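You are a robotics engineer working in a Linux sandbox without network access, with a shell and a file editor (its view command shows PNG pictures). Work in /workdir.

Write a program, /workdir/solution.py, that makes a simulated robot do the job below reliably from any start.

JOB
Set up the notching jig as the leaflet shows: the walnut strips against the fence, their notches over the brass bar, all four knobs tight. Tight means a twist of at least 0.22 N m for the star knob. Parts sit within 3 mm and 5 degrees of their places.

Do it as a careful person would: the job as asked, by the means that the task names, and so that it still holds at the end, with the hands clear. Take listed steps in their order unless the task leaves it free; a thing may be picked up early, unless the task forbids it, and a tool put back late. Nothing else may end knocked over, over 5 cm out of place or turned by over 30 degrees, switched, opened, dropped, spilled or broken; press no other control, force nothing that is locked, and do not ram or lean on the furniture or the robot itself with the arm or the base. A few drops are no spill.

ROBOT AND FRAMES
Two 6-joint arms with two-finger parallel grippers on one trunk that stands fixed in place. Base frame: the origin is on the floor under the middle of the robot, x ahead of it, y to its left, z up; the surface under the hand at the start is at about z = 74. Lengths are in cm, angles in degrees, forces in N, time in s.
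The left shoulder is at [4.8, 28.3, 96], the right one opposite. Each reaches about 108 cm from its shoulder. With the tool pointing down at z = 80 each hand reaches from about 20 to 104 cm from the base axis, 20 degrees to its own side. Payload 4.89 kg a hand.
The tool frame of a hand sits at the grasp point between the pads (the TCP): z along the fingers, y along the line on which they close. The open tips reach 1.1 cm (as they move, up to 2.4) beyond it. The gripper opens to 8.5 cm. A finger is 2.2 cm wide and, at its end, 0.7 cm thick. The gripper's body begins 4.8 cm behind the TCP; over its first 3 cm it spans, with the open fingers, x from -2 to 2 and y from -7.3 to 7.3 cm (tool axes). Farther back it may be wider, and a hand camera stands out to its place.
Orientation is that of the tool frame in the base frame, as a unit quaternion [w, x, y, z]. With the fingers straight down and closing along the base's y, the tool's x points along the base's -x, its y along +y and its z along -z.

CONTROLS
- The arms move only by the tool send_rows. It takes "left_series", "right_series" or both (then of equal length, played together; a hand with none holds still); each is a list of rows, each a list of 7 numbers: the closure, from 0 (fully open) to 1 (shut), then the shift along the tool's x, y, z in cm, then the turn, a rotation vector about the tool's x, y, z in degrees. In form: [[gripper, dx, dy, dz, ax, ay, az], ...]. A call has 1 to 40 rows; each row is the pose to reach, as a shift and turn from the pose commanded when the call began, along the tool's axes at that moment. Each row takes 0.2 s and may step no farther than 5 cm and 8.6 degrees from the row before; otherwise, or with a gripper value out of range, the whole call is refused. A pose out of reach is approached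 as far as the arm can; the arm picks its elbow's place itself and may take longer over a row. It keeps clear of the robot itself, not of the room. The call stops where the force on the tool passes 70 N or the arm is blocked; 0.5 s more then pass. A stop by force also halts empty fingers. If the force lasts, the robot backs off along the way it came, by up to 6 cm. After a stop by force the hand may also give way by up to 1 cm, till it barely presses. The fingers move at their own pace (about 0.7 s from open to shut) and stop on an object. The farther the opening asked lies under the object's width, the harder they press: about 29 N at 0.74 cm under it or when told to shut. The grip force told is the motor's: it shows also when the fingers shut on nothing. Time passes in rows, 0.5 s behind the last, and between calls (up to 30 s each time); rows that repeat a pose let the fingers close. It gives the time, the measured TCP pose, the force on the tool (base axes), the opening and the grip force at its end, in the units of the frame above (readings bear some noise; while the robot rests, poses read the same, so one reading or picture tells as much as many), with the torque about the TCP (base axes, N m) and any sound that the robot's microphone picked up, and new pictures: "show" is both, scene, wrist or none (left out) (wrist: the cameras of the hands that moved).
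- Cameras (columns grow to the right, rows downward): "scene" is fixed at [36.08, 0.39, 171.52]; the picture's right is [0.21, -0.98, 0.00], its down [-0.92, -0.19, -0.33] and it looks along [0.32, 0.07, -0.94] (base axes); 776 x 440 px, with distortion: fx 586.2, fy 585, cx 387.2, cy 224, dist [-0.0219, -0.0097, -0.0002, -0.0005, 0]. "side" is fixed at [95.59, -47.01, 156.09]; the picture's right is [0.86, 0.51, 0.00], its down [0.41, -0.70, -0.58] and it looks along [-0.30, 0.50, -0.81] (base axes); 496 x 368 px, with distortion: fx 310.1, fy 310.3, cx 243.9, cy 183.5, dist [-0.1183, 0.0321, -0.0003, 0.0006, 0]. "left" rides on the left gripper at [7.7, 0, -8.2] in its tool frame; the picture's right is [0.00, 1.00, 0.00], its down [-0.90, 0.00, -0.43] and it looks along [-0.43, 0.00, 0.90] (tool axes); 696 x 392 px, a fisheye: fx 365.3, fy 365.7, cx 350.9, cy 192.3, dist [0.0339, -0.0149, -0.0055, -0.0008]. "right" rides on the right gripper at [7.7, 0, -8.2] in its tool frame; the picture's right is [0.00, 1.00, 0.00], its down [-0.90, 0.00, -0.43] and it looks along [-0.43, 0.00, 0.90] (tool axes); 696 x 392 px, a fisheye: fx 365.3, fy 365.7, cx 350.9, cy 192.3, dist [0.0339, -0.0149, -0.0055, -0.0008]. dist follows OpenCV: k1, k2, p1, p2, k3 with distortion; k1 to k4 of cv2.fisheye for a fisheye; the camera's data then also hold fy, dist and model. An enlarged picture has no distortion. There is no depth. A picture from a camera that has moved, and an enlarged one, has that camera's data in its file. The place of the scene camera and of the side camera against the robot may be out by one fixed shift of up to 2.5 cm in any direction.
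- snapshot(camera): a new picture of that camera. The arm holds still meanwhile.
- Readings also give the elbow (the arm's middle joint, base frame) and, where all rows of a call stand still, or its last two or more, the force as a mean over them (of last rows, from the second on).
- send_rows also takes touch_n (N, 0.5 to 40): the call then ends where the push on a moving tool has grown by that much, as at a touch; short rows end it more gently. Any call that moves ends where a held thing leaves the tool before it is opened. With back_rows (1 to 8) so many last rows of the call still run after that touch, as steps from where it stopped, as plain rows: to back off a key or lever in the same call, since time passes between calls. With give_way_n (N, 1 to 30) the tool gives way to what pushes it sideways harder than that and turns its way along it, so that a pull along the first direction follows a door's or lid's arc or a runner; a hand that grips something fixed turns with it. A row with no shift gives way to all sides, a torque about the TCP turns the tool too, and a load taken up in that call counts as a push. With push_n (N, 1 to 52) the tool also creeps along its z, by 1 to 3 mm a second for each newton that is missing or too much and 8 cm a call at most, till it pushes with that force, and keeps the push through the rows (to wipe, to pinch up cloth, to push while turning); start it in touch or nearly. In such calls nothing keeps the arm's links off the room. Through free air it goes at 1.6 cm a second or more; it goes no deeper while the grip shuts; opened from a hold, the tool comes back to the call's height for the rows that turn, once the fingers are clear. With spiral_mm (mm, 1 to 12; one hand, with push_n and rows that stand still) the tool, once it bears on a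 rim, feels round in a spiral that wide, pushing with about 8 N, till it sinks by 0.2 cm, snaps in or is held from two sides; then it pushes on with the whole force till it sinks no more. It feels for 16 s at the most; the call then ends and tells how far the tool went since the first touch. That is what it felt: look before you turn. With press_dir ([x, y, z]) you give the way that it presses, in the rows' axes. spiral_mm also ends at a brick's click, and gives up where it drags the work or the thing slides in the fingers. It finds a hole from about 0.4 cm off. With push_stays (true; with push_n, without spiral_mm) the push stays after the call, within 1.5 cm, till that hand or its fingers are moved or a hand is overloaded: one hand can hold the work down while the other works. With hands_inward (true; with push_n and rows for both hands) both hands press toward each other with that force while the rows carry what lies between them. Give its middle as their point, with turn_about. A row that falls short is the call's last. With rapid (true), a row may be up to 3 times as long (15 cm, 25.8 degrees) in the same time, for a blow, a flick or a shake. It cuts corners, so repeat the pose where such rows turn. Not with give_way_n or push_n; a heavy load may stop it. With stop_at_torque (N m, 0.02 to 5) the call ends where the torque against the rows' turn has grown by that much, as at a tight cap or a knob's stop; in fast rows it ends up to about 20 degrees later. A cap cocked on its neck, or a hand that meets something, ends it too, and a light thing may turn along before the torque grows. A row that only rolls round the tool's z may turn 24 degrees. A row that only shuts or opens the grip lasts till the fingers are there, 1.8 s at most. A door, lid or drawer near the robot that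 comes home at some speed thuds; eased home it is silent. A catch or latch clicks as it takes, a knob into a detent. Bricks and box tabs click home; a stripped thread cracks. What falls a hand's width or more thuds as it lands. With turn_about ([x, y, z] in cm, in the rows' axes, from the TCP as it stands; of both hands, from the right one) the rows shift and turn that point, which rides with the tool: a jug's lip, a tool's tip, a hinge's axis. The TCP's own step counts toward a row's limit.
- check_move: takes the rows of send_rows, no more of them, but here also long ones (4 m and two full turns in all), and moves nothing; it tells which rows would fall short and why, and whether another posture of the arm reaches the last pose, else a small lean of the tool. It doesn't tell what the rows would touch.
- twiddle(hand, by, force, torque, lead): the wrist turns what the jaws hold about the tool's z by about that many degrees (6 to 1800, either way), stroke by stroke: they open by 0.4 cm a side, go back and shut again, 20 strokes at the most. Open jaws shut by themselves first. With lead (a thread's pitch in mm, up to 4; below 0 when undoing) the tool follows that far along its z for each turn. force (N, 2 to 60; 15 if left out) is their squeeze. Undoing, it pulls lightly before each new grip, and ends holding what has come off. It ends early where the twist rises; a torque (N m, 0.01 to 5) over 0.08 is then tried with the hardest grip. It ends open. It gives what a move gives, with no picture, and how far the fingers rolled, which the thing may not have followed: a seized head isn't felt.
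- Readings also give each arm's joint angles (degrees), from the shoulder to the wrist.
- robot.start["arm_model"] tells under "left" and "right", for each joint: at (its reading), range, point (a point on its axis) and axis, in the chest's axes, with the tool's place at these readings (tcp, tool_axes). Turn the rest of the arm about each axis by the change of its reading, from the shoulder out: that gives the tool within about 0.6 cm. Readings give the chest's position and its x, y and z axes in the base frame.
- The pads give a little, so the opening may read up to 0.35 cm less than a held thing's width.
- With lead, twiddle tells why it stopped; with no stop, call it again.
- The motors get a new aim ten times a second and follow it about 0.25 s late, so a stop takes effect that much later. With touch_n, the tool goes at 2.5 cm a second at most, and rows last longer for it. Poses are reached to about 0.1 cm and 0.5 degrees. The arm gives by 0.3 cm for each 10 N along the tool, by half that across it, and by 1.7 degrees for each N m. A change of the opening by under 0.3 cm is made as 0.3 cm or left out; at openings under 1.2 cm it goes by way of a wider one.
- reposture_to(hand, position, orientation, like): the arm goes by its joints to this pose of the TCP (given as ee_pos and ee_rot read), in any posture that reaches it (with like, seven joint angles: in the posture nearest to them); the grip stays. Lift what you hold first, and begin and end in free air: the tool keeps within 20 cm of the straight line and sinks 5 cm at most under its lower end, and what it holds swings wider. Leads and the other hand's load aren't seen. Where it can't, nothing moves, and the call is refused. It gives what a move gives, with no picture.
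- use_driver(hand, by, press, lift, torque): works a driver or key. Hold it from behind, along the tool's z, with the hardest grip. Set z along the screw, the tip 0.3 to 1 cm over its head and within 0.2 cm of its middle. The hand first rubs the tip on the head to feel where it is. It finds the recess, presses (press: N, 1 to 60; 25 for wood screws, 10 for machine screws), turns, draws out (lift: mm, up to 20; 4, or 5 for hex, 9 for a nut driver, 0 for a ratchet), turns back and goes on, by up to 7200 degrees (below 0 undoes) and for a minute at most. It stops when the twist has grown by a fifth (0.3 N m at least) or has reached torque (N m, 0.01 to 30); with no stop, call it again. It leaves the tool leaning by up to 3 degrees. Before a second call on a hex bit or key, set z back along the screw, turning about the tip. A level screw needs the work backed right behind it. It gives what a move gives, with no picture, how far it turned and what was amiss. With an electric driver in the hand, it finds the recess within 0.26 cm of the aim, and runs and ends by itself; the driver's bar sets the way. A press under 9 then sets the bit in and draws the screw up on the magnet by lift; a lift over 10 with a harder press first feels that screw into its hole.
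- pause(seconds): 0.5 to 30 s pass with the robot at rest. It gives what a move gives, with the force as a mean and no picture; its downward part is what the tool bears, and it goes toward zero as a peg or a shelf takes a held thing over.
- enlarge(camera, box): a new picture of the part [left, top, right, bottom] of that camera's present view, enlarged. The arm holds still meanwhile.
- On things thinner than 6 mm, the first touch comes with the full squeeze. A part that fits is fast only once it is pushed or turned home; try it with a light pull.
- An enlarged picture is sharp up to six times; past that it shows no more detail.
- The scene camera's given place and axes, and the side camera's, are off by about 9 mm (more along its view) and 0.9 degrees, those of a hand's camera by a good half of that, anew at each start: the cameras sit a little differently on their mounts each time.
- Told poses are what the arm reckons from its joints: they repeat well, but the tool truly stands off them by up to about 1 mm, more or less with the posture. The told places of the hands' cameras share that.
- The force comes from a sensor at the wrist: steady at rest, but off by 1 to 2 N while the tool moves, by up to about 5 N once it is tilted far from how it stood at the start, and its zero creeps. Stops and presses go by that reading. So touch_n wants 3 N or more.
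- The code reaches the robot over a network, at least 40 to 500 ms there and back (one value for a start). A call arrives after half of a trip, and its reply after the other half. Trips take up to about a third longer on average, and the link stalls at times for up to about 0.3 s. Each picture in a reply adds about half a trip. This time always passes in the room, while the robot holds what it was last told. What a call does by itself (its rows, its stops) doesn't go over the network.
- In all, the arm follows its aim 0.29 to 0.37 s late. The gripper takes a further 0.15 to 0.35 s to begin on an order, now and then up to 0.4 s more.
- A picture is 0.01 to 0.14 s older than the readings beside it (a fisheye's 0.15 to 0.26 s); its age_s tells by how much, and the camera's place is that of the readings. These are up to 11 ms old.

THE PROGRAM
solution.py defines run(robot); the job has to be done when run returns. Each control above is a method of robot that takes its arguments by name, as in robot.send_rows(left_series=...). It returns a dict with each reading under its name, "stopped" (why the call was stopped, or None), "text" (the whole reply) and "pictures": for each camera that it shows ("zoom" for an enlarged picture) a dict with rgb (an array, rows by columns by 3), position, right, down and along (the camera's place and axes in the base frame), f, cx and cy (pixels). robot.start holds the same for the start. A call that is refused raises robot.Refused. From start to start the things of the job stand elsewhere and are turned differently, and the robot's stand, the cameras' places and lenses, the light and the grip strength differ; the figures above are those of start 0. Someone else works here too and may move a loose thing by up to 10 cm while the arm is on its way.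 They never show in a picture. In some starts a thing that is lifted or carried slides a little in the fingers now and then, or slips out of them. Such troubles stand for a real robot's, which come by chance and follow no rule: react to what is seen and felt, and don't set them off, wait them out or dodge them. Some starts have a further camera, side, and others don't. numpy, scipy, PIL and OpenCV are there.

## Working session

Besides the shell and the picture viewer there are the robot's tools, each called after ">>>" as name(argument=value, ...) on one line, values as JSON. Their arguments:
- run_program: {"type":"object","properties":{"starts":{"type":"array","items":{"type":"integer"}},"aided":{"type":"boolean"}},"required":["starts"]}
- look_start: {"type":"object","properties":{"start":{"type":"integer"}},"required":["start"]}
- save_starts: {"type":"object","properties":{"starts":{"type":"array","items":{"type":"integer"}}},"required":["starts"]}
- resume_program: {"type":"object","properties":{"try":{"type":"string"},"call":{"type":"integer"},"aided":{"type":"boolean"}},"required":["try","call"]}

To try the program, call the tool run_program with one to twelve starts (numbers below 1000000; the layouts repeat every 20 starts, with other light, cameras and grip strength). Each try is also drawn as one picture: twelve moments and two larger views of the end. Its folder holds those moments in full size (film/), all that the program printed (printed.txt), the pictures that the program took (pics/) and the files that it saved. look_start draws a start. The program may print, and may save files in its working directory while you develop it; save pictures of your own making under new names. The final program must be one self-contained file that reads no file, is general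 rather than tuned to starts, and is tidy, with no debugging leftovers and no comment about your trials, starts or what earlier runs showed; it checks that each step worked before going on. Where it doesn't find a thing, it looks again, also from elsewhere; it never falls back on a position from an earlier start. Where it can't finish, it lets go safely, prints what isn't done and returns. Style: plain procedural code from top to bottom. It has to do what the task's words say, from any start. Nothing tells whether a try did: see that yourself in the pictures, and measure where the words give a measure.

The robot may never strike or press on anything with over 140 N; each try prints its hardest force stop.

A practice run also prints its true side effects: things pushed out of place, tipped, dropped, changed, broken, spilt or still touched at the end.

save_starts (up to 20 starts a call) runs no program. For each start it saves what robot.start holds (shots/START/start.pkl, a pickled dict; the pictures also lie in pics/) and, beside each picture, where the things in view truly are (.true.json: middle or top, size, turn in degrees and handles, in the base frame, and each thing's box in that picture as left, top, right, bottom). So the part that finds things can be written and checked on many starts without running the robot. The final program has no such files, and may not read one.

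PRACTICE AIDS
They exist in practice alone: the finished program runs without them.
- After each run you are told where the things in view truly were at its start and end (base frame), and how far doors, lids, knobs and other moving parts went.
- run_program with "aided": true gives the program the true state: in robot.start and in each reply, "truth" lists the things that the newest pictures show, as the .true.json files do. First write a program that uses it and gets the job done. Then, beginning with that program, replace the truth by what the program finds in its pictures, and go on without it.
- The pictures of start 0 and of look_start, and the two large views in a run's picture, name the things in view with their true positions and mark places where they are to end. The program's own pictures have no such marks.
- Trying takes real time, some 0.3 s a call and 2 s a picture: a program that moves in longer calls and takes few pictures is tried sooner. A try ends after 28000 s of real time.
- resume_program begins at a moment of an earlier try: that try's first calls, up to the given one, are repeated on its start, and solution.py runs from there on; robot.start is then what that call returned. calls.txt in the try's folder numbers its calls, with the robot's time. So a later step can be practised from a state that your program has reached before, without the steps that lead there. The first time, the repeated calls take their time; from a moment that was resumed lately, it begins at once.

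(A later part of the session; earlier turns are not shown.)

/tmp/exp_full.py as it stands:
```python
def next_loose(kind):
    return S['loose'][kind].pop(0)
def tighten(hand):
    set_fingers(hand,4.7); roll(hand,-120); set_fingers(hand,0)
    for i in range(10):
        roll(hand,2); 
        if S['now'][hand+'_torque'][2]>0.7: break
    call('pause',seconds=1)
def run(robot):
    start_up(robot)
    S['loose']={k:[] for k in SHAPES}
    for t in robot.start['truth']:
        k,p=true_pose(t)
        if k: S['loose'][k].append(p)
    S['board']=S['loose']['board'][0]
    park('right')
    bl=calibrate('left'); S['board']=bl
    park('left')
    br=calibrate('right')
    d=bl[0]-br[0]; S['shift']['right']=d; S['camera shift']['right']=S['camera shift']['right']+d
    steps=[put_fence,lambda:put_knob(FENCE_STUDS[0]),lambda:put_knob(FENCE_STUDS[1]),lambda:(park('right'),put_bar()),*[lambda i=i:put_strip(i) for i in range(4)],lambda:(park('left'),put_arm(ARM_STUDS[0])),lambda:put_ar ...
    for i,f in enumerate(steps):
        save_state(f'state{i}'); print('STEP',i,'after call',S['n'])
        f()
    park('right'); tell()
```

```bash
cd /workdir; cat src/b_see.py
```

```text
# ---------------------------------------------------------------- cameras

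def make_view(camera, picture):
    """A picture with its camera's told pose (axes as columns) and, for a hand, the fingers that are in its way."""
    view = dict(picture, camera=camera, blocks=[])
    u, _, vt = np.linalg.svd(np.array([picture["right"], picture["down"], picture["along"]], float).T)
    view["told"] = np.array(picture["position"], float), u @ vt
    view["smooth"] = cv2.GaussianBlur(picture["rgb"].astype(np.float32), (0, 0), 0.8)
    if camera in HANDS:
        view["tool"] = tool(camera)
        view["blocks"] = finger_blocks(camera)
    return view


def finger_blocks(hand):
    """Boxes (pose, low corner, high corner) that hold the fingers and the gripper's body."""
    half, tip = gap(hand) / 2, tip_depth(gap(hand))
    boxes = [((-2.2, -7.5, -16), (2.2, 7.5, -4.6))]
    for sign in (1, -1):
        for low, high in (((-1.25, half - 0.03, -5), (1.25, half + 1.0, tip + 0.15)),
                          ((-1.5, half + 0.6, -5), (1.5, half + 2.4, tip - 1.8))):
            corners = np.array([low, high]) * (1, sign, 1)
            boxes.append((corners.min(0), corners.max(0)))
    return [(tool(hand), np.array(low, float), np.array(high, float)) for low, high in boxes]


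def camera_pose(view, correction=None):
    """The told pose, put right by a shift and turn on the mount (6 numbers) and a shift in the base frame."""
    if correction is None:
        correction = S["correction"][view["camera"]]
    position, rotation = chain(view["told"], (correction[:3], turn(correction[3:])))
    return position + S["camera shift"][view["camera"]], rotation


def project(view, points, correction=None):
    position, rotation = camera_pose(view, correction)
    local = (np.asarray(points, float) - position) @ rotation
    depth = np.maximum(local[..., 2], 1e-3)
    x, y = local[..., 0] / depth, local[..., 1] / depth
    k, r2 = view.get("dist"), x * x + y * y
    if k is not None and view["model"] == "fisheye":
        radius = np.sqrt(r2) + 1e-12
        angle = np.arctan(radius)
        scale = angle * np.polyval([*k[::-1], 1], angle ** 2) / radius
        x, y = x * scale, y * scale
    elif k is not None:
        scale = np.polyval([k[4], k[1], k[0], 1], np.minimum(r2, 1.2))
        x, y = (x * scale + 2 * k[2] * x * y + k[3] * (r2 + 2 * x * x),
                y * scale + k[2] * (r2 + 2 * y * y) + 2 * k[3] * x * y)
    return np.stack([view["f"] * x + view["cx"], view.get("fy", view["f"]) * y + view["cy"]], -1)


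def in_picture(view, pixels, margin=2):
    height, width = view["rgb"].shape[:2]
    return ((pixels > margin) & (pixels < (width - 1 - margin, height - 1 - margin))).all(-1)


def hidden(view, points, blocks=()):
    """Which points lie behind the fingers or behind other boxes."""
    eye = camera_pose(view)[0]
    behind = np.zeros(points.shape[:-1], bool)
    for (position, rotation), low, high in [*view["blocks"], *blocks]:
        origin, rays = (eye - position) @ rotation, (points - eye) @ rotation + 1e-9
        a, b = (low - origin) / rays, (high - origin) / rays
        enter, leave = np.minimum(a, b).max(-1), np.maximum(a, b).min(-1)
        behind |= (enter < leave) & (enter < 0.997) & (leave > 0)
    return behind


def pixel_size(view, point):
    return np.linalg.norm(point - camera_pose(view)[0]) / view["f"]


def snapshot(camera):
    return make_view(camera, call("snapshot", camera=camera)["pictures"][camera])


def close_up(hand, point, radius):
    """An enlarged picture of what lies within the radius of the point."""
    view = dict(S["lens"][hand], told=chain(tool(hand), S["mount"][hand]))
    height, width = view["rgb"].shape[:2]
    half = np.clip(radius / pixel_size(view, point), 60, height / 2 - 2)
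    middle = np.clip(project(view, point), half, (width - half, height - half))
    box = [int(value) for value in (*(middle - half), *(middle + half))]
    return make_view(hand, call("enlarge", camera=hand, box=box)["pictures"]["zoom"])


def viewpoint(hand, point, distance, yaw=0.0, pitch=0.0, above=0.0):
    """The tool's pose at which the camera has the point so many degrees above its picture's middle."""
    rotation = pointing_down(yaw, pitch)
    seen = chain(S["mount"][hand], (distance * turn(above, 0, 0) @ UP, np.eye(3)))[0]
    return np.array(point, float) - rotation @ seen, rotation


# ---------------------------------------------------------------- shapes
# A shape is an array of samples of its edges: point, tangent and the normals of the two faces that meet there.

def edge(start, end, normal_a, normal_b, spacing, least=3):
    start, end = np.array(start, float), np.array(end, float)
    count = max(least, int(np.linalg.norm(end - start) / spacing))
    return [(start + share * (end - start), unit(end - start), normal_a, normal_b)
            for share in (np.arange(count) + 1) / (count + 1)]


def outline(corners, z, spacing):
    """A closed line that is drawn on a level face."""
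    return [sample for a, b in zip(corners, np.roll(corners, -1, 0))
            for sample in edge((*a, z), (*b, z), UP, UP, spacing)]


def rectangle(x0, x1, y0, y1):
    return np.array([(x0, y0), (x1, y0), (x1, y1), (x0, y1)], float)


def round_points(x, y, z, radius, count, ripple):
    """Points and tangents of a level circle; with a ripple, of a six-pointed star."""
    angles = (np.arange(count) + 0.5) * 2 * np.pi / count
    reach = radius + ripple * np.cos(6 * angles)
    points = np.stack([x + reach * np.cos(angles), y + reach * np.sin(angles), np.full(count, z)], 1)
    return points, unit(np.roll(points, -1, 0) - np.roll(points, 1, 0))


def ring(x, y, z, radius, count=16, ripple=0.0, normal=UP):
    """A round line that is drawn on a level face."""
    return [(point, way, normal, normal) for point, way in zip(*round_points(x, y, z, radius, count, ripple))]


def drum(top, bottom, radius, count, ripple=0.0):
    """The edges of a round body that show only where they make its outline."""
    samples = []
    points, ways = round_points(0, 0, 0, radius, count, ripple)
    for point, way, next_way in zip(points, ways, np.roll(ways, -1, 0)):
        outward = np.cross(way, UP)
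        samples += [(point + top * UP, way, outward, UP), (point + bottom * UP, way, outward, -UP)]
        samples += edge(point + bottom * UP, point + top * UP, outward, np.cross(next_way, UP), 0.3)
    return samples


def prism(profile, half_width, spacing):
    """The edges of an anticlockwise (x, z) profile that is drawn out along y."""
    corners = np.array([(x, 0, z) for x, z in profile], float)
    across, samples = np.array([0.0, 1.0, 0.0]), []
    normals = np.cross(across, unit(np.roll(corners, -1, 0) - corners))
    for i, corner in enumerate(corners):
        following = corners[(i + 1) % len(corners)]
        for side in (across, -across):
            samples += edge(corner + half_width * side, following + half_width * side, normals[i], side, spacing, 7)
        samples += edge(corner - half_width * across, corner + half_width * across, normals[i - 1], normals[i],
                        min(spacing, half_width / 3))
    return samples


def block(half_length, half_width, height, spacing):
    return prism([(-half_length, -height), (half_length, -height), (half_length, 0), (-half_length, 0)],
                 half_width, spacing)


# Each thing has its origin on its top face, at its middle or its hole, and its length along x.
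# The board alone is longer in y: its x runs from the hold-down studs toward the fence.
BOARD_HEIGHT = 2.0
STUD_TOP = 4.6
FENCE_STUDS = [(5.6, 11.2), (5.6, -11.2)]
ARM_STUDS = [(-2.0, 7.2), (-2.0, -7.2)]
SLOT = rectangle(-2.65, 3.45, -0.325, 0.325)
MARK = rectangle(-3.02, 8.0, -3.9, -3.3)
ARM_PROFILE = [(-4.2, -3.2), (-2.8, -3.2), (-2.8, -1.2), (5.2, -1.2), (5.2, -0.3), (4.7, 0), (-4.2, 0)]
STRIP_PROFILE = [(-10.8, -2), (-0.33, -2), (-0.33, -1), (0.33, -1), (0.33, -2), (10.8, -2), (10.8, 0), (-10.8, 0)]
SHAPES = {
    "board": outline(rectangle(-8, 8, -15.5, 15.5), 0, 1.0) + outline(SLOT, 0, 0.4) + outline(MARK, 0, 0.6),
    "fence": block(15, 2.1, 3.2, 0.8) + [sample for x in (-11.2, 11.2) for sample in ring(x, 0, 0, 0.45)],
    "bar": block(3, 0.3, 1.7, 0.25),
    "strip": prism(STRIP_PROFILE, 0.35, 0.5),
    "arm": prism(ARM_PROFILE, 1.2, 0.4) + ring(0, 0, 0, 0.45) + ring(0, 0, -1.2, 0.45, normal=-UP),
    "knob": (ring(0, 0, 0, 0.5, 24) + ring(0, 0, 0, 0.655, 48, 0.1) + ring(0, 0, -2.4, 0.44, 24, normal=-UP)
             + drum(-0.12, -1.3, 1.71, 72, 0.25) + drum(-1.55, -2.4, 1.04, 36)),
}
SHAPES = {kind: np.array(samples, float) for kind, samples in SHAPES.items()}
BOXES = {
    "board": [((-8, -15.5, -2), (8, 15.5, 0))],
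    "fence": [((-15, -2.1, -3.2), (15, 2.1, 0))],
    "bar": [((-3, -0.3, -1.7), (3, 0.3, 0))],
    "strip": [((-10.8, -0.35, -2), (10.8, 0.35, 0))],
    "arm": [((-4.2, -1.2, -1.2), (4.7, 1.2, 0)), ((-4.2, -1.2, -3.2), (-2.8, 1.2, -1.2))],
    "knob": [((-1.1, -1.4, -1.5), (1.1, 1.4, 0)), ((-1.5, -0.55, -1.5), (1.5, 0.55, 0)),
             ((-0.7, -0.7, -2.4), (0.7, 0.7, -1.5))],
}
SYMMETRY = {"board": 360, "fence": 180, "bar": 180, "strip": 180, "arm": 360, "knob": 60}


def middle_of(kind, pose):
    low, high = BOXES[kind][0]
    return place_points(pose, (np.array(low) + high) / 2)


def bottom_of(kind, pose):
    """The height of the part's lowest point."""
    return place_points(pose, SHAPES[kind][:, 0])[:, 2].min()


def blocks_of(kind, pose, grown=0.0):
    return [(pose, np.array(low) - grown, np.array(high) + grown) for low, high in BOXES[kind]]


def placed_blocks():
    return [box for kind, pose in S["placed"] for box in blocks_of(kind, pose, -0.02)]


# ---------------------------------------------------------------- fitting shapes to pictures

def visible_samples(view, kind, pose, blocks):
    shape = SHAPES[kind]
    points = place_points(pose, shape[:, 0])
    sight = unit(camera_pose(view)[0] - points)
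    facing = np.sort(np.einsum("nij,nj->ni", shape[:, 2:] @ pose[1].T, sight), axis=1)
    sharp = (shape[:, 2] == shape[:, 3]).all(1) | (kind != "knob")
    shown = (sharp & (facing[:, 0] > 0.2)) | ((facing[:, 0] < 0) & (facing[:, 1] > 0))
    shown &= in_picture(view, project(view, points), 5)
    return shape[shown & ~hidden(view, points, [*blocks, *blocks_of(kind, pose, -0.04)])]


def find_edges(view, pose, samples, reach):
    """For each sample: the nearby edge in the picture, the normal it was sought along, and its contrast."""
    points = place_points(pose, samples[:, 0])
    pixels = project(view, points)
    along = unit(project(view, points + 0.02 * samples[:, 1] @ pose[1].T) - pixels)
    normals = along[:, ::-1] * (-1, 1)
    steps = np.arange(-reach - 1.5, reach + 1.51, 0.5)
    profile = 0
    for slide in (-1.5, 0, 1.5):
        grid = ((pixels + slide * along)[:, None] + steps[:, None] * normals[:, None]).astype(np.float32)
        profile += cv2.remap(view["smooth"], grid, None, cv2.INTER_LINEAR, borderMode=cv2.BORDER_REPLICATE) / 3
    slope, steps = np.linalg.norm(profile[:, 4:] - profile[:, :-4], axis=2), steps[2:-2]
    before, middle, after = slope[:, :-2], slope[:, 1:-1], slope[:, 2:]
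    peaks = middle * ((middle >= after) & (middle > before))
    best = np.arange(len(pixels)), np.argmax(np.sqrt(peaks) * np.exp(-0.5 * (steps[1:-1] / reach) ** 2), axis=1)
    fine = 0.5 * (before[best] - after[best]) / np.minimum(before[best] - 2 * middle[best] + after[best], -1e-6)
    offsets = steps[1:-1][best[1]] + 0.5 * np.clip(fine, -1, 1)
    return pixels + offsets[:, None] * normals, normals, peaks[best]


def fit_numbers(kind, views, model, spread, reaches, blocks=()):
    """Finds the numbers, each near zero within its spread, at which model(numbers) -> (pose, camera correction)
    lays the shape on the pictures' edges. Gives them with the share of the visible samples that lie on an edge."""
    spread, numbers, share = np.array(spread, float), np.zeros(len(spread)), 0.0
    for reach in reaches:
        pose, correction = model(numbers)
        matches, shown = [], 0
        for view in views:
            if correction is not None:
                S["correction"][view["camera"]] = correction
            samples = visible_samples(view, kind, pose, blocks)
            if len(samples):
                size = pixel_size(view, place_points(pose, samples[:, 0].mean(0)))
                pixels = max(2.5, reach / size)
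                found, normals, contrast = find_edges(view, pose, samples, pixels)
                good = contrast > 5
                matches.append((view, samples[good, 0], found[good], normals[good], max(0.6, pixels / 4),
                                max(1.2, 0.06 / size)))
                shown += len(samples)
        if sum(len(match[1]) for match in matches) < 10:
            return numbers, 0.0

        def misses(values):
            at, fix = model(values)
            return np.concatenate([((project(view, place_points(at, points), fix) - found) * normals).sum(1)
                                   for view, points, found, normals, _, _ in matches])

        scale, near = (np.concatenate([np.full(len(match[1]), match[i]) for match in matches]) for i in (4, 5))
        miss = misses(numbers)
        slopes = np.stack([(misses(numbers + 1e-3 * axis) - miss) / 1e-3 for axis in np.eye(len(spread))], 1)
        change = np.zeros(len(spread))
        for _ in range(8):
            weights = 0.25 / (scale ** 2 + (miss + slopes @ change) ** 2)
            change = -np.linalg.solve(slopes.T @ (weights[:, None] * slopes) + np.diag(spread ** -2),
                                      slopes.T @ (weights * miss) + numbers / spread ** 2)
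        numbers = numbers + change
        share = np.sum(np.abs(miss + slopes @ change) < near) / shown
    return numbers, share


def fit(kind, pose, views, spread, reaches=(0.5, 0.3, 0.15, 0.08, 0.05), blocks=(), axes=None):
    """The pose near the given one that fits the pictures, and how well it does (0 to 1).
    The spread tells how far it may be off: three shifts and three turns along the axes (those of the base)."""
    axes = np.eye(3) if axes is None else axes

    def model(numbers):
        return (pose[0] + axes @ numbers[:3], turn(axes @ numbers[3:]) @ pose[1]), None

    numbers, share = fit_numbers(kind, views, model, spread, reaches, blocks)
    return model(numbers)[0], share


def best_fit(kind, guesses, views, spread, enough=2.0, **options):
    """The best of the fits that start from the guesses; stops at one that is good enough."""
    best = guesses[0], 0.0
    for guess in guesses:
        best = max(best, fit(kind, guess, views, spread, **options), key=lambda result: result[1])
        if best[1] >= enough:
            break
    return best
```

```bash
cd /workdir; cat src/c_find.py
```

```text
# ---------------------------------------------------------------- searching pictures

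CELL = {"board": 0.3, "fence": 0.2, "bar": 0.1, "strip": 0.12, "arm": 0.15, "knob": 0.12}


def plan_view(view, middle, size, cell):
    """A level square round the middle as seen from straight above: its points, their shades, and which are seen."""
    steps = np.arange(-size, size, cell)
    points = middle + np.stack(np.meshgrid(steps, steps, [0.0], indexing="ij"), -1)[:, :, 0]
    pixels = project(view, points)
    colours = cv2.remap(view["smooth"], pixels.astype(np.float32), None, cv2.INTER_LINEAR,
                        borderMode=cv2.BORDER_REPLICATE)
    return points, np.log(colours + 15), in_picture(view, pixels) & ~hidden(view, points)


def edge_maps(shades, seen):
    """For edges that run in each of 18 directions: how clearly one passes through each cell."""
    gx, gy = np.gradient(cv2.GaussianBlur(shades, (0, 0), 0.7), axis=(0, 1))
    xx, xy, yy = ((a * b).sum(-1) for a, b in ((gx, gx), (gx, gy), (gy, gy)))
    strength = np.sqrt(xx + yy) + 1e-6
    clear = seen * np.minimum(strength / 0.08, 1) * (strength / cv2.dilate(strength, np.ones((5, 5)))) ** 0.7
    return [(clear * ((xx * s * s - 2 * xy * s * c + yy * c * c) / strength ** 2) ** 6).astype(np.float32)
            for c, s in ((np.cos(angle), np.sin(angle)) for angle in np.radians(np.arange(0, 180, 10)))]


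def material_map(kind, shades, cell):
    """How much each cell looks like the stuff that this kind of thing is made of."""
    red, green, blue = np.moveaxis(shades, -1, 0)
    if kind == "knob":
        colour = np.maximum(np.abs(2 * green - red - blue - 0.05) / 0.12, np.abs(red - blue - 0.07) / 0.25)
        darker = cv2.medianBlur(np.uint8(40 * green), int(4 / cell) * 2 + 1) / 40 - green
        return np.clip(1.7 - colour, 0, 1) * np.clip(1.5 + darker / 0.2, 0, 1) * np.clip(0.7 + darker, 0.7, 1)
    if kind == "strip":
        darker = cv2.dilate(red, np.ones((int(8 / cell),) * 2)) - red
        return np.clip((red - green - 0.45 * np.abs(green - blue)) / 0.06, 0, 1) * np.clip(darker / 0.3, 0, 1)
    warm = np.clip((red - green + 0.08) / 0.06, 0, 1)
    if kind == "bar":
        return warm * np.clip((red - cv2.GaussianBlur(red, (0, 0), 0.8 / cell)) / 0.1, 0, 1)
    return warm


def spine_of(kind):
    """Points along the part's middle; for the knob, round its hole."""
    if kind == "knob":
        return round_points(0, 0, -0.7, 1.1, 16, 0)[0]
    low, high = np.array(BOXES[kind][0])
    return np.linspace(0.95 * low, 0.95 * high, 16) * (1, 0, 0) + (0, 0, (low[2] + high[2]) / 2)


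def search(kind, view, middle, size, count=6, rest=np.eye(3)):
    """The poses that agree best with the picture, with their scores. The part is turned as the rest says,
    and its upper face is at the middle's height."""
    shape = SHAPES[kind] @ rest.T
    samples = shape[shape[:, 2:, 2].max(1) > 0.8]
    samples = samples[np.linspace(0, len(samples) - 1, min(70, len(samples))).astype(int)]
    centre = (samples[:, 0].min(0) + samples[:, 0].max(0)) / 2
    centre[2] = np.median(samples[:, 0, 2])
    samples[:, 0] -= centre
    spine = spine_of(kind) @ rest.T - centre
    lengthwise = np.abs(samples[:, 1, 0]) > 0.7
    side = np.where(lengthwise, samples[:, 0, 1], samples[:, 0, 0]) > 0
    groups = [(samples[(lengthwise == long) & (side == which)], 0.3 if long else 0.2)
              for long in (True, False) for which in (True, False)]
    radius, cell = np.linalg.norm(samples[:, 0], axis=1).max(), CELL[kind]
    margin = int(radius / cell) + 2
    points, shades, seen = plan_view(view, middle, size + margin * cell, cell)
    maps, material, inner = edge_maps(shades, seen), material_map(kind, shades, cell), len(points) - 2 * margin

    def shifted(cells, offset):
        i, j = np.round(offset[:2] / cell).astype(int) + margin
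        return cells[i:i + inner, j:j + inner]

    best, yaws = np.zeros((2, inner, inner), np.float32)
    for yaw in np.arange(0, SYMMETRY[kind], min(5, np.degrees(1.5 * cell / radius))):
        score = sum(shifted(material, point) for point in spine @ turn_z(yaw).T) / len(spine)
        for group, weight in groups:
            score *= (sum(shifted(maps[round(np.degrees(np.arctan2(way[1], way[0])) / 10) % 18], point)
                          for point, way in group[:, :2] @ turn_z(yaw).T) / len(group)) ** weight
        yaws[score > best] = yaw
        best = np.maximum(best, score)
    found = []
    for _ in range(count):
        i, j = np.unravel_index(np.argmax(best), best.shape)
        found.append((float(best[i, j]), chain(level(points[i + margin, j + margin], yaws[i, j]), (-centre, rest))))
        reach = 0.5 * radius * turn_z(yaws[i, j])[1::-1, 0] / cell
        cv2.line(best, np.int32((j, i) - reach), np.int32((j, i) + reach), 0, int(2.4 / cell))
    return found


def dark_spots(view, middle, size, count=6):
    """Where the picture shows a dark patch as big as a knob, as (score, point)."""
    cell = CELL["knob"]
    points, shades, seen = plan_view(view, middle, size + 3, cell)
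    dark = (material_map("knob", shades, cell) * seen).astype(np.float32)
    reach = cell * np.hypot(*np.mgrid[-26:27, -26:27])
    body, round_it = (cv2.filter2D(dark, -1, part / part.sum()) for part in (reach < 1.5, abs(reach - 2.7) < 0.4))
    best, found = body * (1 - round_it) ** 2, []
    for _ in range(count):
        i, j = np.unravel_index(np.argmax(best), best.shape)
        found.append((float(best[i, j]), points[i, j]))
        cv2.circle(best, (int(j), int(i)), int(2.6 / cell), 0, -1)
    return found


def looks_like(kind, view, pose):
    """How much of the part's top, were it at this pose, shows the right stuff (0 to 1)."""
    cell = CELL[kind]
    points, shades, _ = plan_view(view, pose[0], 17, cell)
    cells = np.round((place_points(pose, spine_of(kind)) - points[0, 0]) / cell).astype(int)
    return float(material_map(kind, shades, cell)[cells[:, 0], cells[:, 1]].mean())


# ---------------------------------------------------------------- finding the board

LYING = (0.5, 0.5, 0.01, 0.02, 0.02, 2)


def board_in(view, middle, size):
    """The board in a picture whose camera is only roughly placed, or None."""
    for _, pose in search("board", view, middle, size, 2):
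        if fit("board", pose, [view], (2, 2, 2, 0.5, 0.5, 3), (0.4, 0.3, 0.2, 0.15))[1] > 0.8:
            return pose
    return None


def find_board():
    """Finds the board roughly: in the first pictures, else by looking over the table with a hand."""
    middle = np.array([68.0, 0.0, S["table"] + BOARD_HEIGHT])
    for camera, picture in S["robot"].start["pictures"].items():
        S["board"] = board_in(make_view(camera, picture), middle, 30)
        if S["board"]:
            return
    park("left")
    for spot in middle + np.array([(0, 0, 0), (-8, -20, 0), (-8, 20, 0), (-20, 0, 0)]):
        move("right", viewpoint("right", spot, 42, 0, 5), rest=2)
        S["board"] = board_in(snapshot("right"), spot, 25)
        if S["board"]:
            return
    raise Failed("the board is nowhere to be seen")


def calibrate(hand):
    """Looks at the board from several sides to learn how the camera sits on this hand, and where the board is."""
    park(OTHER[hand])
    views = []
    for aside, yaw, pitch, distance in ((0, 0, 15, 34), (12, 0, -5, 22), (0, 0, -20, 24), (0, 50, 10, 26),
                                        (0, 100, -5, 21), (-12, 0, -5, 22), (0, -100, -5, 21), (0, -50, 10, 26)):
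        point = on_board(0, aside * SIDE[hand], 0)[0]
        move(hand, viewpoint(hand, point, distance, yaw * SIDE[hand], pitch), rest=2)
        views.append(close_up(hand, point, 20))
        if len(views) == 1:
            S["board"] = search("board", views[0], point, 14, 1)[0][1]
    terms = np.vstack([np.hstack([view["tool"][1], np.eye(3)]) for view in views])
    offsets = np.concatenate([view["told"][0] - view["tool"][0] for view in views])
    mount, drift = np.split(np.linalg.lstsq(terms, offsets, rcond=None)[0], 2)
    S["mount"][hand] = mount, S["mount"][hand][1]
    S["camera shift"][hand] = -drift
    board = S["board"]

    def model(numbers):
        return (board[0] + numbers[:3], turn_z(numbers[3]) @ board[1]), numbers[4:]

    numbers, share = fit_numbers("board", views, model, (1, 1, 1, 2, 1, 1, 1, 1, 1, 1),
                                 (1.2, 1.0, 0.7, 0.4, 0.25, 0.12, 0.08, 0.05))
    if share < 0.7:
        S["correction"][hand] = np.zeros(6)
        raise Failed("the %s camera does not make out the board" % hand)
    S["board"], S["correction"][hand] = model(numbers)
    report("calibrated", "board", S["board"], share, views[0])  #dev
    return S["board"][0]


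def get_bearings():
    """Finds the board, and makes both hands and their cameras agree on where it is."""
    find_board()
    difference = -calibrate("right") + calibrate("left")
    if np.linalg.norm(difference) < 0.25:
        S["shift"]["right"] = S["shift"]["right"] + difference
        S["camera shift"]["right"] = S["camera shift"]["right"] + difference
    S["table"] = S["board"][0][2] - BOARD_HEIGHT


def set_board(board):
    change = chain(board, inverse(S["board"]))
    S["placed"] = [(kind, chain(change, pose)) for kind, pose in S["placed"]]
    S["board"] = board


def look_at_board(hand, load=()):
    """Measures the board from above; gives the picture. The load is what the hand holds: (kind, pose in the hand)."""
    for distance in (31, 42, 36):
        middle = S["board"][0]
        travel(hand, viewpoint(hand, middle, distance, 0, 0, 9), middle[2] + 11, rest=2)
        view = close_up(hand, middle, 20) if distance == 31 else snapshot(hand)
        if load:
            view["blocks"] += blocks_of(load[0], chain(tool(hand), load[1]), 0.4)
        before, best = S["board"], (S["board"], 0.0)
        for guess in [before] + [pose for _, pose in search("board", view, middle, 14, 3)]:
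            set_board(guess)
            best = max(best, fit("board", guess, [view], LYING, blocks=placed_blocks()), key=lambda result: result[1])
            if best[1] > 0.85:
                break
        set_board(best[0] if best[1] > 0.7 else before)
        report("board", "board", best[0], best[1], view, before, placed_blocks())  #dev
        if best[1] > 0.7:
            return view
    raise Failed("the board is not to be made out")


# ---------------------------------------------------------------- finding loose parts

# How a part may rest on the table or in its holder: the height of its origin and its slope toward +x.
RESTS = {"fence": [(3.2, 0)], "bar": [(1.7, 0), (2.35, 0)], "strip": [(2.7, 0), (2.0, 0)],
         "arm": [(2.42, 14), (3.2, 0)], "knob": [(2.4, 0)]}
LEAST_SCORE = {"fence": 0.45, "bar": 0.25, "strip": 0.25, "arm": 0.4, "knob": 0.28}
RESTING = (0.5, 0.5, 0.08, 0.3, 0.3, 5)
# Where to look, in the board's frame: first round it, then farther out and on it.
NEAR_SPOTS = [(0, 26), (-20, 26), (-16, 0), (-12, -26), (10, -28)]
FAR_SPOTS = [(12, 30), (-10, 38), (-24, 14), (0, 0), (-24, -14), (-20, -38), (0, -38), (18, -32)]


def overview(hand, spot):
    travel(hand, viewpoint(hand, spot, 32, 0, 10 if spot[0] < 80 else 0, 5), S["table"] + 13, opening=FULL_GAP, rest=2)
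    return snapshot(hand)


def candidates(kind, view, spot, size):
    """Likely places of loose parts of this kind, best first, as (score, pose)."""
    middle = np.array([spot[0], spot[1], S["table"] + np.mean(RESTS[kind], axis=0)[0]])
    mounted = [box for other, pose in S["placed"] for box in blocks_of(other, pose, 0.3)]
    return [(score, pose) for score, pose in search(kind, view, middle, size, 8)
            if score > LEAST_SCORE[kind] and not hidden(dict(view, blocks=[]), pose[0][None], mounted)[0]]


def survey(spots, kinds):
    """Looks over the table and notes where parts of these kinds seem to lie."""
    for x, y in spots:
        spot = on_board(x, y, 0)[0]
        view = overview(hand_for(spot), spot)
        for kind in kinds:
            S["seen"][kind] += [(score, pose[0]) for score, pose in candidates(kind, view, spot + (3, 0, 0), 19)]
    for kind in kinds:
        distinct = []
        for score, point in sorted(S["seen"][kind], key=lambda sighting: -sighting[0]):
            if all(np.linalg.norm((point - other)[:2]) > 2.5 for _, other in distinct):
                distinct.append((score, point))
        S["seen"][kind] = distinct[:6]
        print("seen", kind, [(round(a, 2), b[:2].round().tolist()) for a, b in S["seen"][kind]])  #dev


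def resting_poses(kind, pose, view):
    """The ways in which a part may rest so that its top shows in the view as at this pose."""
    eye, poses = camera_pose(view)[0], []
    near_board = np.all(np.abs(chain(inverse(S["board"]), pose)[0][:2]) < (9.5, 17))
    for support in (0, BOARD_HEIGHT) if near_board else (0,):
        for height, slope in RESTS[kind]:
            position = eye + (pose[0] - eye) * (S["table"] + support + height - eye[2]) / (pose[0][2] - eye[2])
            poses.append((position, pose[1] @ turn(0, slope, 0)))
            if kind == "arm":
                poses.append((position + 0.2 * pose[1][:, 0], pose[1] @ turn_z(180) @ turn(0, slope, 0)))
    return poses
```

```bash
cd /workdir; cat src/d_work.py; cat src/dev.py; cat src/exp_full.py.txt
```

```text
# ---------------------------------------------------------------- picking up

WIDTH = {"fence": 4.2, "bar": 0.6, "strip": 0.7, "arm": 2.4, "knob": 3.5}
OPENING = {"fence": 5.6, "bar": 1.7, "strip": 1.8, "arm": 3.6, "knob": 4.7}
GRIP_DEPTH = {"fence": 2.5, "bar": 0.72, "strip": 1.15, "arm": 1.15, "knob": 1.4}
GRIP_OFFSETS = {"fence": (0, -2.5, 2.5), "bar": (0, -1.4, 1.4), "strip": (-4,), "arm": (0, -1.3, 1.3), "knob": (0,)}
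RADIUS = {"fence": 17.0, "bar": 5.0, "strip": 13.0, "arm": 7.0, "knob": 3.5}


def grip_pose(kind, pose, offset=0.0):
    return chain(pose, (np.array([offset, 0, tip_depth(WIDTH[kind]) - GRIP_DEPTH[kind]]), FINGERS_DOWN))


def backed_off(grip, distance):
    return grip[0] - distance * grip[1][:, 2], grip[1]


def clutter(view, kind, grip):
    """How much of the room that the open fingers need shows something else than the bare table (0 to 1)."""
    tips = backed_off(grip, -tip_depth(OPENING[kind]) + 0.5)
    points, shades, _ = plan_view(view, tips[0], 8, 0.2)
    tint = shades[..., 0] - shades[..., 1]
    room = [(x, side * (OPENING[kind] / 2 + y), 0) for x in np.linspace(-1.4, 1.4, 7)
            for y in np.linspace(0, 1.5, 5) for side in (1, -1)]
    cells = np.round((place_points(tips, room) - points[0, 0]) / 0.2).astype(int)
    return np.clip((tint[cells[:, 0], cells[:, 1]] - np.percentile(tint, 15) - 0.05) / 0.07, 0, 1).mean()


def grips(hand, kind, pose, view):
    """The ways to grip the part, those with most room first, as (its pose named to suit the grip, the tool's pose)."""
    middle, period, options = wrist_middle(hand, pose[0]), SYMMETRY[kind], []
    for yaw in np.arange(0, 360, period):
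        named = pose[0], pose[1] @ turn_z(yaw)
        twist = wrap(heading(named[1]) - middle)
        if abs(twist) <= max(100, period / 2):
            named = named[0], turn_z(np.clip(twist, -171, 171) - twist) @ named[1]
            for offset in GRIP_OFFSETS[kind]:
                grip = grip_pose(kind, named, offset)
                options.append((clutter(view, kind, grip) + abs(twist) / 1500 + abs(offset) / 25, named, grip))
    return [option[1:] for option in sorted(options, key=lambda option: option[0])]


def examine(hand, kind, pose, view):
    """Takes a close look from just above the part; gives its pose, or None if it isn't there."""
    guesses = resting_poses(kind, pose, view)
    pose = best_fit(kind, guesses, [view], RESTING, reaches=(0.3, 0.15, 0.08))[0]
    views = [view]
    for _ in range(3):
        above = backed_off(grips(hand, kind, pose, view)[0][1], GRIP_DEPTH[kind] + 3)
        travel(hand, above, S["table"] + 11, opening=OPENING[kind], rest=2)
        views.append(close_up(hand, pose[0] if RADIUS[kind] < 10 else above[0] - (0, 0, 5), RADIUS[kind] + 1))
        pose, share = best_fit(kind, [pose] + guesses, views, RESTING)
        close_share = fit(kind, pose, views[-1:], RESTING, (0.08,))[1]
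        report("look", kind, pose, share, views[-1], extra=(close_share, looks_like(kind, view, pose)))  #dev
        if min(share, close_share) < 0.55:
            return None
        if abs(wrap(heading(pose[1]) - heading(above[1]), SYMMETRY[kind])) < 20:
            break
    return pose


def places_to_look(kind):
    """Where such parts were seen; then where a new look round the table shows some."""
    for spots in ([], NEAR_SPOTS, FAR_SPOTS):
        survey(spots, [kind])
        while S["seen"][kind]:
            yield S["seen"][kind].pop(0)[1]


def locate(kind):
    """Finds a loose part of this kind; gives the hand that is over it, its pose and a picture from above."""
    rejected = []
    for spot in places_to_look(kind):
        hand = hand_for(spot)
        for _ in range(3):
            view = overview(hand, spot)
            options = [(score - 0.01 * np.linalg.norm(pose[0] - spot), pose)
                       for score, pose in candidates(kind, view, spot, 13)
                       if all(np.linalg.norm(pose[0] - other) > 1 for other in rejected)]
            if not options:
                break
            guess = max(options, key=lambda option: option[0])[1]
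            pose = examine(hand, kind, guess, view)
            if pose:
                S["seen"][kind] = [(score, point) for score, point in [(0.5, spot)] + S["seen"][kind]
                                   if np.linalg.norm((point - pose[0])[:2]) > 2]
                return hand, pose, view
            rejected.append(guess[0])
    raise Failed("no loose %s is to be seen" % kind)


def holds(hand, kind):
    return abs(gap(hand) - WIDTH[kind]) < 0.25


def take(hand, kind, pose, view):
    """Shuts the fingers on the part; gives its pose in the hand."""
    for named, grip in grips(hand, kind, pose, view)[:3]:
        move(hand, backed_off(grip, GRIP_DEPTH[kind] + 2.5), backed_off(grip, GRIP_DEPTH[kind] + 0.6), step=1.5)
        if not move(hand, backed_off(grip, GRIP_DEPTH[kind] + 0.3), grip, step=0.4, touch_n=4):
            break
        if (grip[0] - tool(hand)[0]) @ grip[1][:, 2] < GRIP_DEPTH[kind] - 0.5:
            move(hand, backed_off(tool(hand), 0.1))
            break
        move(hand, backed_off(grip, GRIP_DEPTH[kind] + 2.5))
    else:
        raise Failed("there is no room for the fingers round the %s" % kind)
    set_fingers(hand, 0)
    if not holds(hand, kind):
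        raise Failed("the fingers missed the %s" % kind)
    position, rotation = chain(inverse(tool(hand)), named)
    return position * (1, 0, 1), rotation


def lift(hand, kind, distance):
    """Draws the part up; lets go of it if it hangs on to something heavier."""
    move(hand, backed_off(tool(hand), 0.35), rest=1)
    start = tool(hand)
    if move(hand, backed_off(start, distance), step=0.5, touch_n=6):
        move(hand, backed_off(start, -0.3), step=0.3, touch_n=15)
        S["held"] = None
        raise Failed("the %s does not come free" % kind)


def pick_up(kind):
    """Finds a part and lifts it; gives the hand and the part's pose in it."""
    hand, pose, view = locate(kind)
    S["last seen"] = pose[0]
    held = take(hand, kind, pose, view)
    S["held"] = hand, kind, tool(hand)
    lift(hand, kind, 1.7)
    return hand, held


# ---------------------------------------------------------------- putting in place

IN_HAND = (0.6, 0.1, 0.3, 0.7, 4, 0.7)
# How far above its seat a part first meets the stud, slot or bar that takes it, and how far if it is taken.
MEETS = {"fence": STUD_TOP, "bar": 0.9, "strip": 0.8, "arm": STUD_TOP - 2.0, "knob": 1.4}
TAKEN = {"fence": 0.3, "bar": 0.2, "strip": 0.3, "arm": 0.3, "knob": 1.0}
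HOVER = {"fence": STUD_TOP + 0.5, "bar": 4.2, "strip": 2.3, "arm": 3.1, "knob": 2.6}
HEIGHT = {"fence": 3.2, "bar": 1.7, "strip": 2.0, "arm": 3.2, "knob": 2.4}


def measure_hold(hand, kind, held):
    """The part's pose in the hand, which may have changed on the way."""
    if not holds(hand, kind) and kind != "knob":
        raise Failed("the %s is no longer in the hand" % kind)
    part = chain(tool(hand), held)
    views = [close_up(hand, place_points(part, (-8 if kind == "strip" else 0, 0, 0)), RADIUS[kind])]
    if kind == "fence":
        other = OTHER[hand]
        travel(other, (on_board(8.6, 21 * SIDE[other], 16)[0], pointing_down(0)), S["table"] + 18, rest=2)
        views.append(close_up(other, on_board(5.6, 11.2 * SIDE[other], 6)[0], 8))
        views[-1]["blocks"] += finger_blocks(hand)
        park(other)
    slides = [(x, z, pitch) for pitch in (0, -7, 7, -15, 15) for x in (0, -0.7, 0.7) for z in (0, 0.6)]
    guesses = [chain(tool(hand), chain((np.array([x, 0, z]), turn(0, pitch, 0)), held)) for x, z, pitch in slides]
    pose, share = best_fit(kind, guesses, views, IN_HAND, 0.88, axes=tool(hand)[1])
    report("held", kind, pose, share, views[-1], part)  #dev
    if share < 0.55:
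        raise Failed("it is not to be seen how the %s lies in the hand" % kind)
    return chain(inverse(tool(hand)), pose)


def board_is_still_there(hand, kind, held):
    """Refines the board's pose from where the hand is; tells whether it lies as it did."""
    view = snapshot(hand)
    blocks = blocks_of(kind, chain(tool(hand), held), 0.6) + placed_blocks()
    board, share = fit("board", S["board"], [view], (0.04, 0.04, 0.01, 0.02, 0.02, 0.15), (0.12, 0.08, 0.05), blocks)
    report("hover", "board", board, share, view, S["board"], blocks)  #dev
    if share > 0.7:
        set_board(board)
    return share > 0.7


def holding_at(held, spot, height):
    """The tool's pose at which the part is so high above its spot: x, y, z and yaw on the board."""
    return chain(raised(on_board(*spot), height), inverse(held))


def height_above(hand, held, spot):
    return chain(tool(hand), held)[0][2] - on_board(*spot)[0][2]


def sink(hand, kind, held, spot):
    """Lowers the part, feeling round wherever it catches; tells whether it went into its place."""
    way = [height for height in (MEETS[kind] + 0.3, -0.3) if height < height_above(hand, held, spot)]
    move(hand, *[holding_at(held, spot, height) for height in way], step=0.3, touch_n=4)
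    for _ in range(5):
        report("lowered", "", chain(inverse(on_board(*spot)), chain(tool(hand), held)), 0, None)  #dev
        if not TAKEN[kind] < height_above(hand, held, spot) < MEETS[kind] + 0.3:
            break
        send(hand, [[closure(hand), 0, 0, 0, 0, 0, 0]] * 3, push_n=8, spiral_mm=2)
    return height_above(hand, held, spot) < TAKEN[kind]


def seat(hand, kind, held, spot):
    """Carries the part over its spot and lowers it into it; gives its pose in the hand."""
    def hover():
        goal = holding_at(held, spot, HOVER[kind])
        clear = holding_at(held, spot, 6.3 + HEIGHT[kind] - spot[2])[0][2]
        travel(hand, goal, max(clear, goal[0][2]), step=2.5, rest=2)

    hover()
    for attempt in range(3):
        if attempt == 1 or not board_is_still_there(hand, kind, held):
            look_at_board(hand, (kind, held))
            hover()
        held = measure_hold(hand, kind, held)
        move(hand, holding_at(held, spot, HOVER[kind]))
        if sink(hand, kind, held, spot):
            return held
        lift(hand, kind, HOVER[kind] - height_above(hand, held, spot))
    raise Failed("the %s does not go into its place" % kind)


def let_go(hand, opening):
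    set_fingers(hand, opening)
    S["held"] = None
    nudge(hand, max(2, S["board"][0][2] + 10 - tool(hand)[0][2]) * UP, step=2)


def in_place(view, kind, pose, blocks):
    """Whether the picture shows the part within 3 mm and 5 degrees of this pose."""
    found, share = fit(kind, pose, [view], (0.3, 0.3, 0.02, 0.1, 0.1, 4), (0.3, 0.15, 0.08, 0.05), blocks)
    off = chain(inverse(pose), found)
    report("check", kind, found, share, view, pose, blocks, extra=looks_like(kind, view, found))  #dev
    return (share > 0.45 and np.linalg.norm(off[0]) < 0.3 and (kind == "knob" or abs(heading(off[1])) < 5)
            and (kind == "bar" or looks_like(kind, view, found) > 0.6))


def confirm(hand, kind, spot):
    """Looks whether the part sits at its spot, and if so notes it as placed."""
    S["placed"].append((kind, on_board(*spot)))
    try:
        move(hand, opening=FULL_GAP)
        view = look_at_board(hand)
    finally:
        S["placed"].pop()
    if not in_place(view, kind, on_board(*spot), placed_blocks()):
        return False
    S["placed"].append((kind, on_board(*spot)))
    return True


# ---------------------------------------------------------------- the steps

THREAD_PITCH = 0.125
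TIGHT = 0.35


def put_fence():
    hand, held = pick_up("fence")
    spot = (5.6, 0, 3.2, -90 * SIDE[hand])
    seat(hand, "fence", held, spot)
    let_go(hand, 5.6)
    return confirm(hand, "fence", spot)


def regrip_knob(hand):
    """Opens the fingers, turns them back by four lobes and shuts them again."""
    rows = [[closure(hand, OPENING["knob"]), 0, 0, 0, 0, 0, 0]] + rolling(hand, -240)
    send(hand, rows + [rows[-1], [closure(hand, 0)] + rows[-1][1:]])
    if not 3.2 < gap(hand) < 4.2:
        raise Failed("the knob is no longer between the fingers")


def screw_down(hand, held, stud, yaw):
    """Starts the knob on its thread, runs it down stroke by stroke and tightens it."""
    height = chain(inverse(S["board"]), chain(tool(hand), held))[0][2]
    move(hand, *[chain(on_board(*stud, height - 0.05, yaw - angle), inverse(held)) for angle in (30, 60, 90, 120)])
    S["held"] = None
    set_fingers(hand, OPENING["knob"])
    send(hand, rolling(hand, -240))
    move(hand, grip_pose("knob", on_board(*stud, 5.6 + 0.6, yaw + 120)), rest=1)
    set_fingers(hand, 0)
    for _ in range(16):
        if send(hand, rolling(hand, 240, sink=THREAD_PITCH * 240 / 360), stop_at_torque=0.12):
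            break
        regrip_knob(hand)
    else:
        raise Failed("the knob turns without coming down")
    for _ in range(3):
        if send(hand, rolling(hand, 44, step=2), stop_at_torque=TIGHT):
            break
        regrip_knob(hand)
    else:
        raise Failed("the knob does not get tight")
    upright = chain(inverse(tool(hand)), (on_board(*stud, 5.6)[0], turn_z(heading(tool(hand)[1]))))
    view = close_up(hand, tool(hand)[0], RADIUS["knob"] + 1)
    guesses = [raised(chain(tool(hand), upright), height) for height in (0, 0.35, 0.7)]
    knob, share = best_fit("knob", guesses, [view], (0.08, 0.08, 0.4, 0.2, 0.2, 8))
    report("tight", "knob", knob, share, view, guesses[0])  #dev
    if share < 0.5 or knob[0][2] > guesses[0][0][2] + 0.3:
        raise Failed("the knob binds before it is down")
    return heading(knob[1]) - heading(S["board"][1])


def put_knob(stud):
    hand, held = pick_up("knob")
    yaw = wrist_middle(hand, on_board(*stud, 0)[0]) - heading(S["board"][1])
    held = seat(hand, "knob", held, (*stud, 5.6, yaw))
    yaw = screw_down(hand, held, stud, yaw)
    let_go(hand, 4.9)
    return confirm(hand, "knob", (*stud, 5.6, yaw))


def put_bar():
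    hand, held = pick_up("bar")
    spot = (0.4, 0, 0.8, 0)
    seat(hand, "bar", held, spot)
    let_go(hand, 1.8)
    return confirm(hand, "bar", spot)


def push_strip(hand, home):
    """Slides the strip along the bar toward the fence, with a finger on either side of the bar."""
    def at(x, z=tip_depth(5) + 0.2):
        return chain(on_board(x, 0, z), (np.zeros(3), FINGERS_DOWN))

    travel(hand, at(-2.4, tip_depth(5) + 2.5), S["board"][0][2] + 8, opening=5)
    if move(hand, at(-2.4), step=0.5, touch_n=4):
        raise Failed("something is in the way in front of the strips")
    move(hand, at(home - 1.25), step=0.3, touch_n=3)
    report("pushed", "", chain(inverse(S["board"]), tool(hand)), 0, None)  #dev
    move(hand, at(home - 2.0), at(home - 2.0, 10), step=2)


def put_strip(index):
    hand, held = pick_up("strip")
    home, yaw = 3.15 - 0.7 * index, -90 * SIDE[hand]
    seat(hand, "strip", held, (-0.4, 0, 2.0, yaw))
    let_go(hand, 1.3)
    for _ in range(2):
        push_strip(hand, home)
        if confirm(hand, "strip", (home, 0, 2.0, yaw)):
            return True
    return False


def put_arm(stud):
    hand, held = pick_up("arm")
    spot = (*stud, 3.2, 0)
    seat(hand, "arm", held, spot)
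    let_go(hand, 3.6)
    return confirm(hand, "arm", spot)


def free_hands():
    """Puts back what is still held where it came from, opens the fingers and lifts both hands clear."""
    if S["held"]:
        hand, kind, origin = S["held"]
        S["held"] = None
        if gap(hand) > WIDTH[kind] - 0.3:
            travel(hand, backed_off(origin, 2), S["board"][0][2] + 11, step=2.5)
            move(hand, backed_off(origin, -0.2), step=0.3, touch_n=4)
        else:
            S["last seen"] = tool(hand)[0]
    for hand in HANDS:
        if tool(hand)[0][2] < S["table"] + 12:
            let_go(hand, min(FULL_GAP, gap(hand) + 1.2))


def do_step(kind, step, *arguments):
    for _ in range(4):
        S["last seen"] = None
        try:
            if step(*arguments):
                return
            print("The %s is not in its place yet." % kind)
        except Failed as trouble:
            print("Trouble: %s." % trouble)
            debug_stop()  #dev
        free_hands()
        if S["last seen"] is not None:
            S["seen"][kind].insert(0, (1.0, S["last seen"]))
    raise Failed("it did not work in four attempts")


def start_up(robot):
    cameras = robot.start["pictures"]
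    S.clear()
    S.update({"robot": robot, "now": dict(robot.start), "table": 74.0, "placed": [], "held": None, "lens": {},
              "mount": {}, "seen": {kind: [] for kind in RESTS},
              "closure": {hand: 0.0 for hand in HANDS}, "shift": {hand: np.zeros(3) for hand in HANDS},
              "correction": {camera: np.zeros(6) for camera in cameras},
              "camera shift": {camera: np.zeros(3) for camera in cameras}})
    for hand in HANDS:
        S["lens"][hand] = make_view(hand, cameras[hand])
        S["mount"][hand] = chain(inverse(tool(hand)), S["lens"][hand]["told"])


STEPS = ([("the fence", "fence", put_fence)]
         + [("a knob on the fence", "knob", put_knob, stud) for stud in FENCE_STUDS]
         + [("the brass bar", "bar", put_bar)]
         + [("strip %d" % (index + 1), "strip", put_strip, index) for index in range(4)]
         + [("a hold-down arm", "arm", put_arm, stud) for stud in ARM_STUDS]
         + [("a knob on a hold-down arm", "knob", put_knob, stud) for stud in ARM_STUDS])


# ======== dev
import time, pickle, os, traceback
np.set_printoptions(precision=2, suppress=True, linewidth=200)
_print=print
_LOGF=[]
def print(*a,**k):
    if not _LOGF: _LOGF.append(open('log.txt','w'))
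    _print(*a,file=_LOGF[0],flush=True)
def say(*a):
    print(*a); _print(*a)
_call=call
VERB=[True]
def call(name, **a):
    r=_call(name, **a)
    S['n']=S.get('n',0)+1; S['clock']=r.get('clock',S.get('clock'))
    if 'truth' in r and r.get('pictures'): S['truth']=r['truth']
    if name not in('snapshot','enlarge','check_move') and VERB[0]:
        h=a.get('hand') or ('left' if 'left_series' in a else 'right')
        o={k:v for k,v in a.items() if not k.endswith('series') and k!='hand'}
        extra=[l for l in r['text'].split('\n') if not l.startswith(('clock','left_','right_','chest','left joints','right joints'))]
        p,R=tool(h)
        print(f"  #{S['n']} {r.get('clock')} {name[:4]} {h[0]} {o or ''} p{p} y{heading(R):.1f} l{lean(R):.1f} F{force(h)} T{S['now'][h+'_torque']} g{gap(h)}/{S['now'][h+'_finger_force']}", ' | '.join(extra).replace('the force on the tool changed by as much as was asked; the commanded pose now lies on the row','TOUCH').replace('s line, as far along as the tool got','')[:400])
    return r
_mv=make_view
def make_view(c,p):
    v=_mv(c,p); v['n']=S.get('n',0); return v
def truth(name,t=None): return [x for x in (t or S.get('truth') or S['robot'].start['truth']) if name in x['name']]
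def tell(name='',cam='scene'):
    call('snapshot',camera=cam)
    for x in truth(name): print('   TRUE',x['name'],x['centre'],x['yaw'],x['tilt'],{k:v for k,v in x.items() if k not in('name','centre','size','yaw','tilt','foot_top_z','box')} or '')
def fp(p): return f"{p[0]} y{heading(p[1]):.2f} t{turn_vector(turn_z(-heading(p[1]))@p[1])[:2]}"
def draw(view,kind,pose,name,blocks=()):
    im=view['rgb'].copy(); s=visible_samples(view,kind,pose,blocks)
    if len(s):
        q=project(view,place_points(pose,s[:,0])); f,n,c=find_edges(view,pose,s,3)
        for a,b,k in zip(q,f,c): cv2.circle(im,tuple(int(t) for t in np.round(a*8)),10,(0,80,255) if k>5 and np.linalg.norm(a-b)<1.5 else (255,0,0),-1,cv2.LINE_AA,3)
    cv2.imwrite(name+'.jpg',im[...,::-1])
def save_state(name='state'):
    pickle.dump({k:v for k,v in S.items() if k not in('robot',)},open(name+'.pkl','wb'))
def load_state(path):
    st=pickle.load(open(path,'rb')); now=S['now']; S.update(st); S['now']=now
    for h in HANDS:
        if S['now'][h+'_finger_force']<5: S['closure'][h]=float(np.clip(1-gap(h)/8.5,0,1))
        else: S['closure'][h]=1.0
def resume(robot,path):
    S.clear(); S.update(pickle.load(open(path,'rb'))); S['robot']=robot
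    call('pause',seconds=0.5)
def nearest_truth(kind,pose):
    c=[p for k,p in map(true_pose,S.get('truth') or []) if k==kind]
    if not c: return ''
    p=min(c,key=lambda p:np.linalg.norm(p[0]-pose[0]))
    return f"ERR{pose[0]-p[0]} {wrap(heading(pose[1])-heading(p[1]),SYMMETRY[kind]):.0f}"
def debug_stop():
    S['troubles']=S.get('troubles',0)+1
    for h in HANDS:
        if tool(h)[0][2]<100: cv2.imwrite(f"t{S['n']:03d}_{h}.jpg",snapshot(h)['rgb'][...,::-1])
    cv2.imwrite(f"t{S['n']:03d}_scene.jpg",snapshot('scene')['rgb'][...,::-1])
    for x in S.get('truth') or []:
        if true_pose(x)[0]: print('   TRUE',x['name'][:12],x['centre'],x['yaw'],x['tilt'] or '')
    if S['troubles']>MAXT[0]: raise KeyboardInterrupt
MAXT=[2]
def report(tag,kind,pose,share,view,ref=None,blocks=(),extra=''):
    print(f"{tag} #{S['n']} {kind} {fp(pose)} q={share:.2f}", ('d='+fp(chain(inverse(ref),pose))) if ref is not None else '', np.round(extra,2) if extra!='' else '', nearest_truth(kind,pose) if kind else '')
    if view is not None: draw(view,kind,pose,f"d{view['n']:03d}_{tag}_{kind}",blocks)
def true_pose(t):
    n=t['name']; c=np.array(t['centre'],float); y=t['yaw']
    if 'board' in n: return 'board',level(c-(0,0,1.3),y+90)
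    if 'fence' in n: return 'fence',level(c+(0,0,1.6),y)
    if 'bar' in n and 'brass' in n: return 'bar',level(c+(0,0,.85),y+90)
    if 'walnut' in n: return 'strip',level(c+(0,0,1),y)
    if 'knob' in n: return 'knob',level(c+(0,0,1.2),y+30)
    if 'hold-down' in n:
        R=turn_z(y+90)@turn(0,t['tilt'],0); return 'arm',(c+R@[-.5,0,1.6],R)
    return None,None
def run(robot):
    start_up(robot); i=-1
    try:
        get_bearings()
        survey(NEAR_SPOTS, list(RESTS))
        for i,(name,*step) in enumerate(STEPS):
            save_state(f'state{i}'); print('STEP',i,name,'after call',S['n'],'clock',S.get('clock'))
            do_step(*step)
        for h in HANDS: park(h)
        say('DONE troubles',S.get('troubles',0))
    except KeyboardInterrupt: say('ABORT at',i)
    except Failed as e: say('FAILED at',i,e)
    except Exception: say(traceback.format_exc())
```

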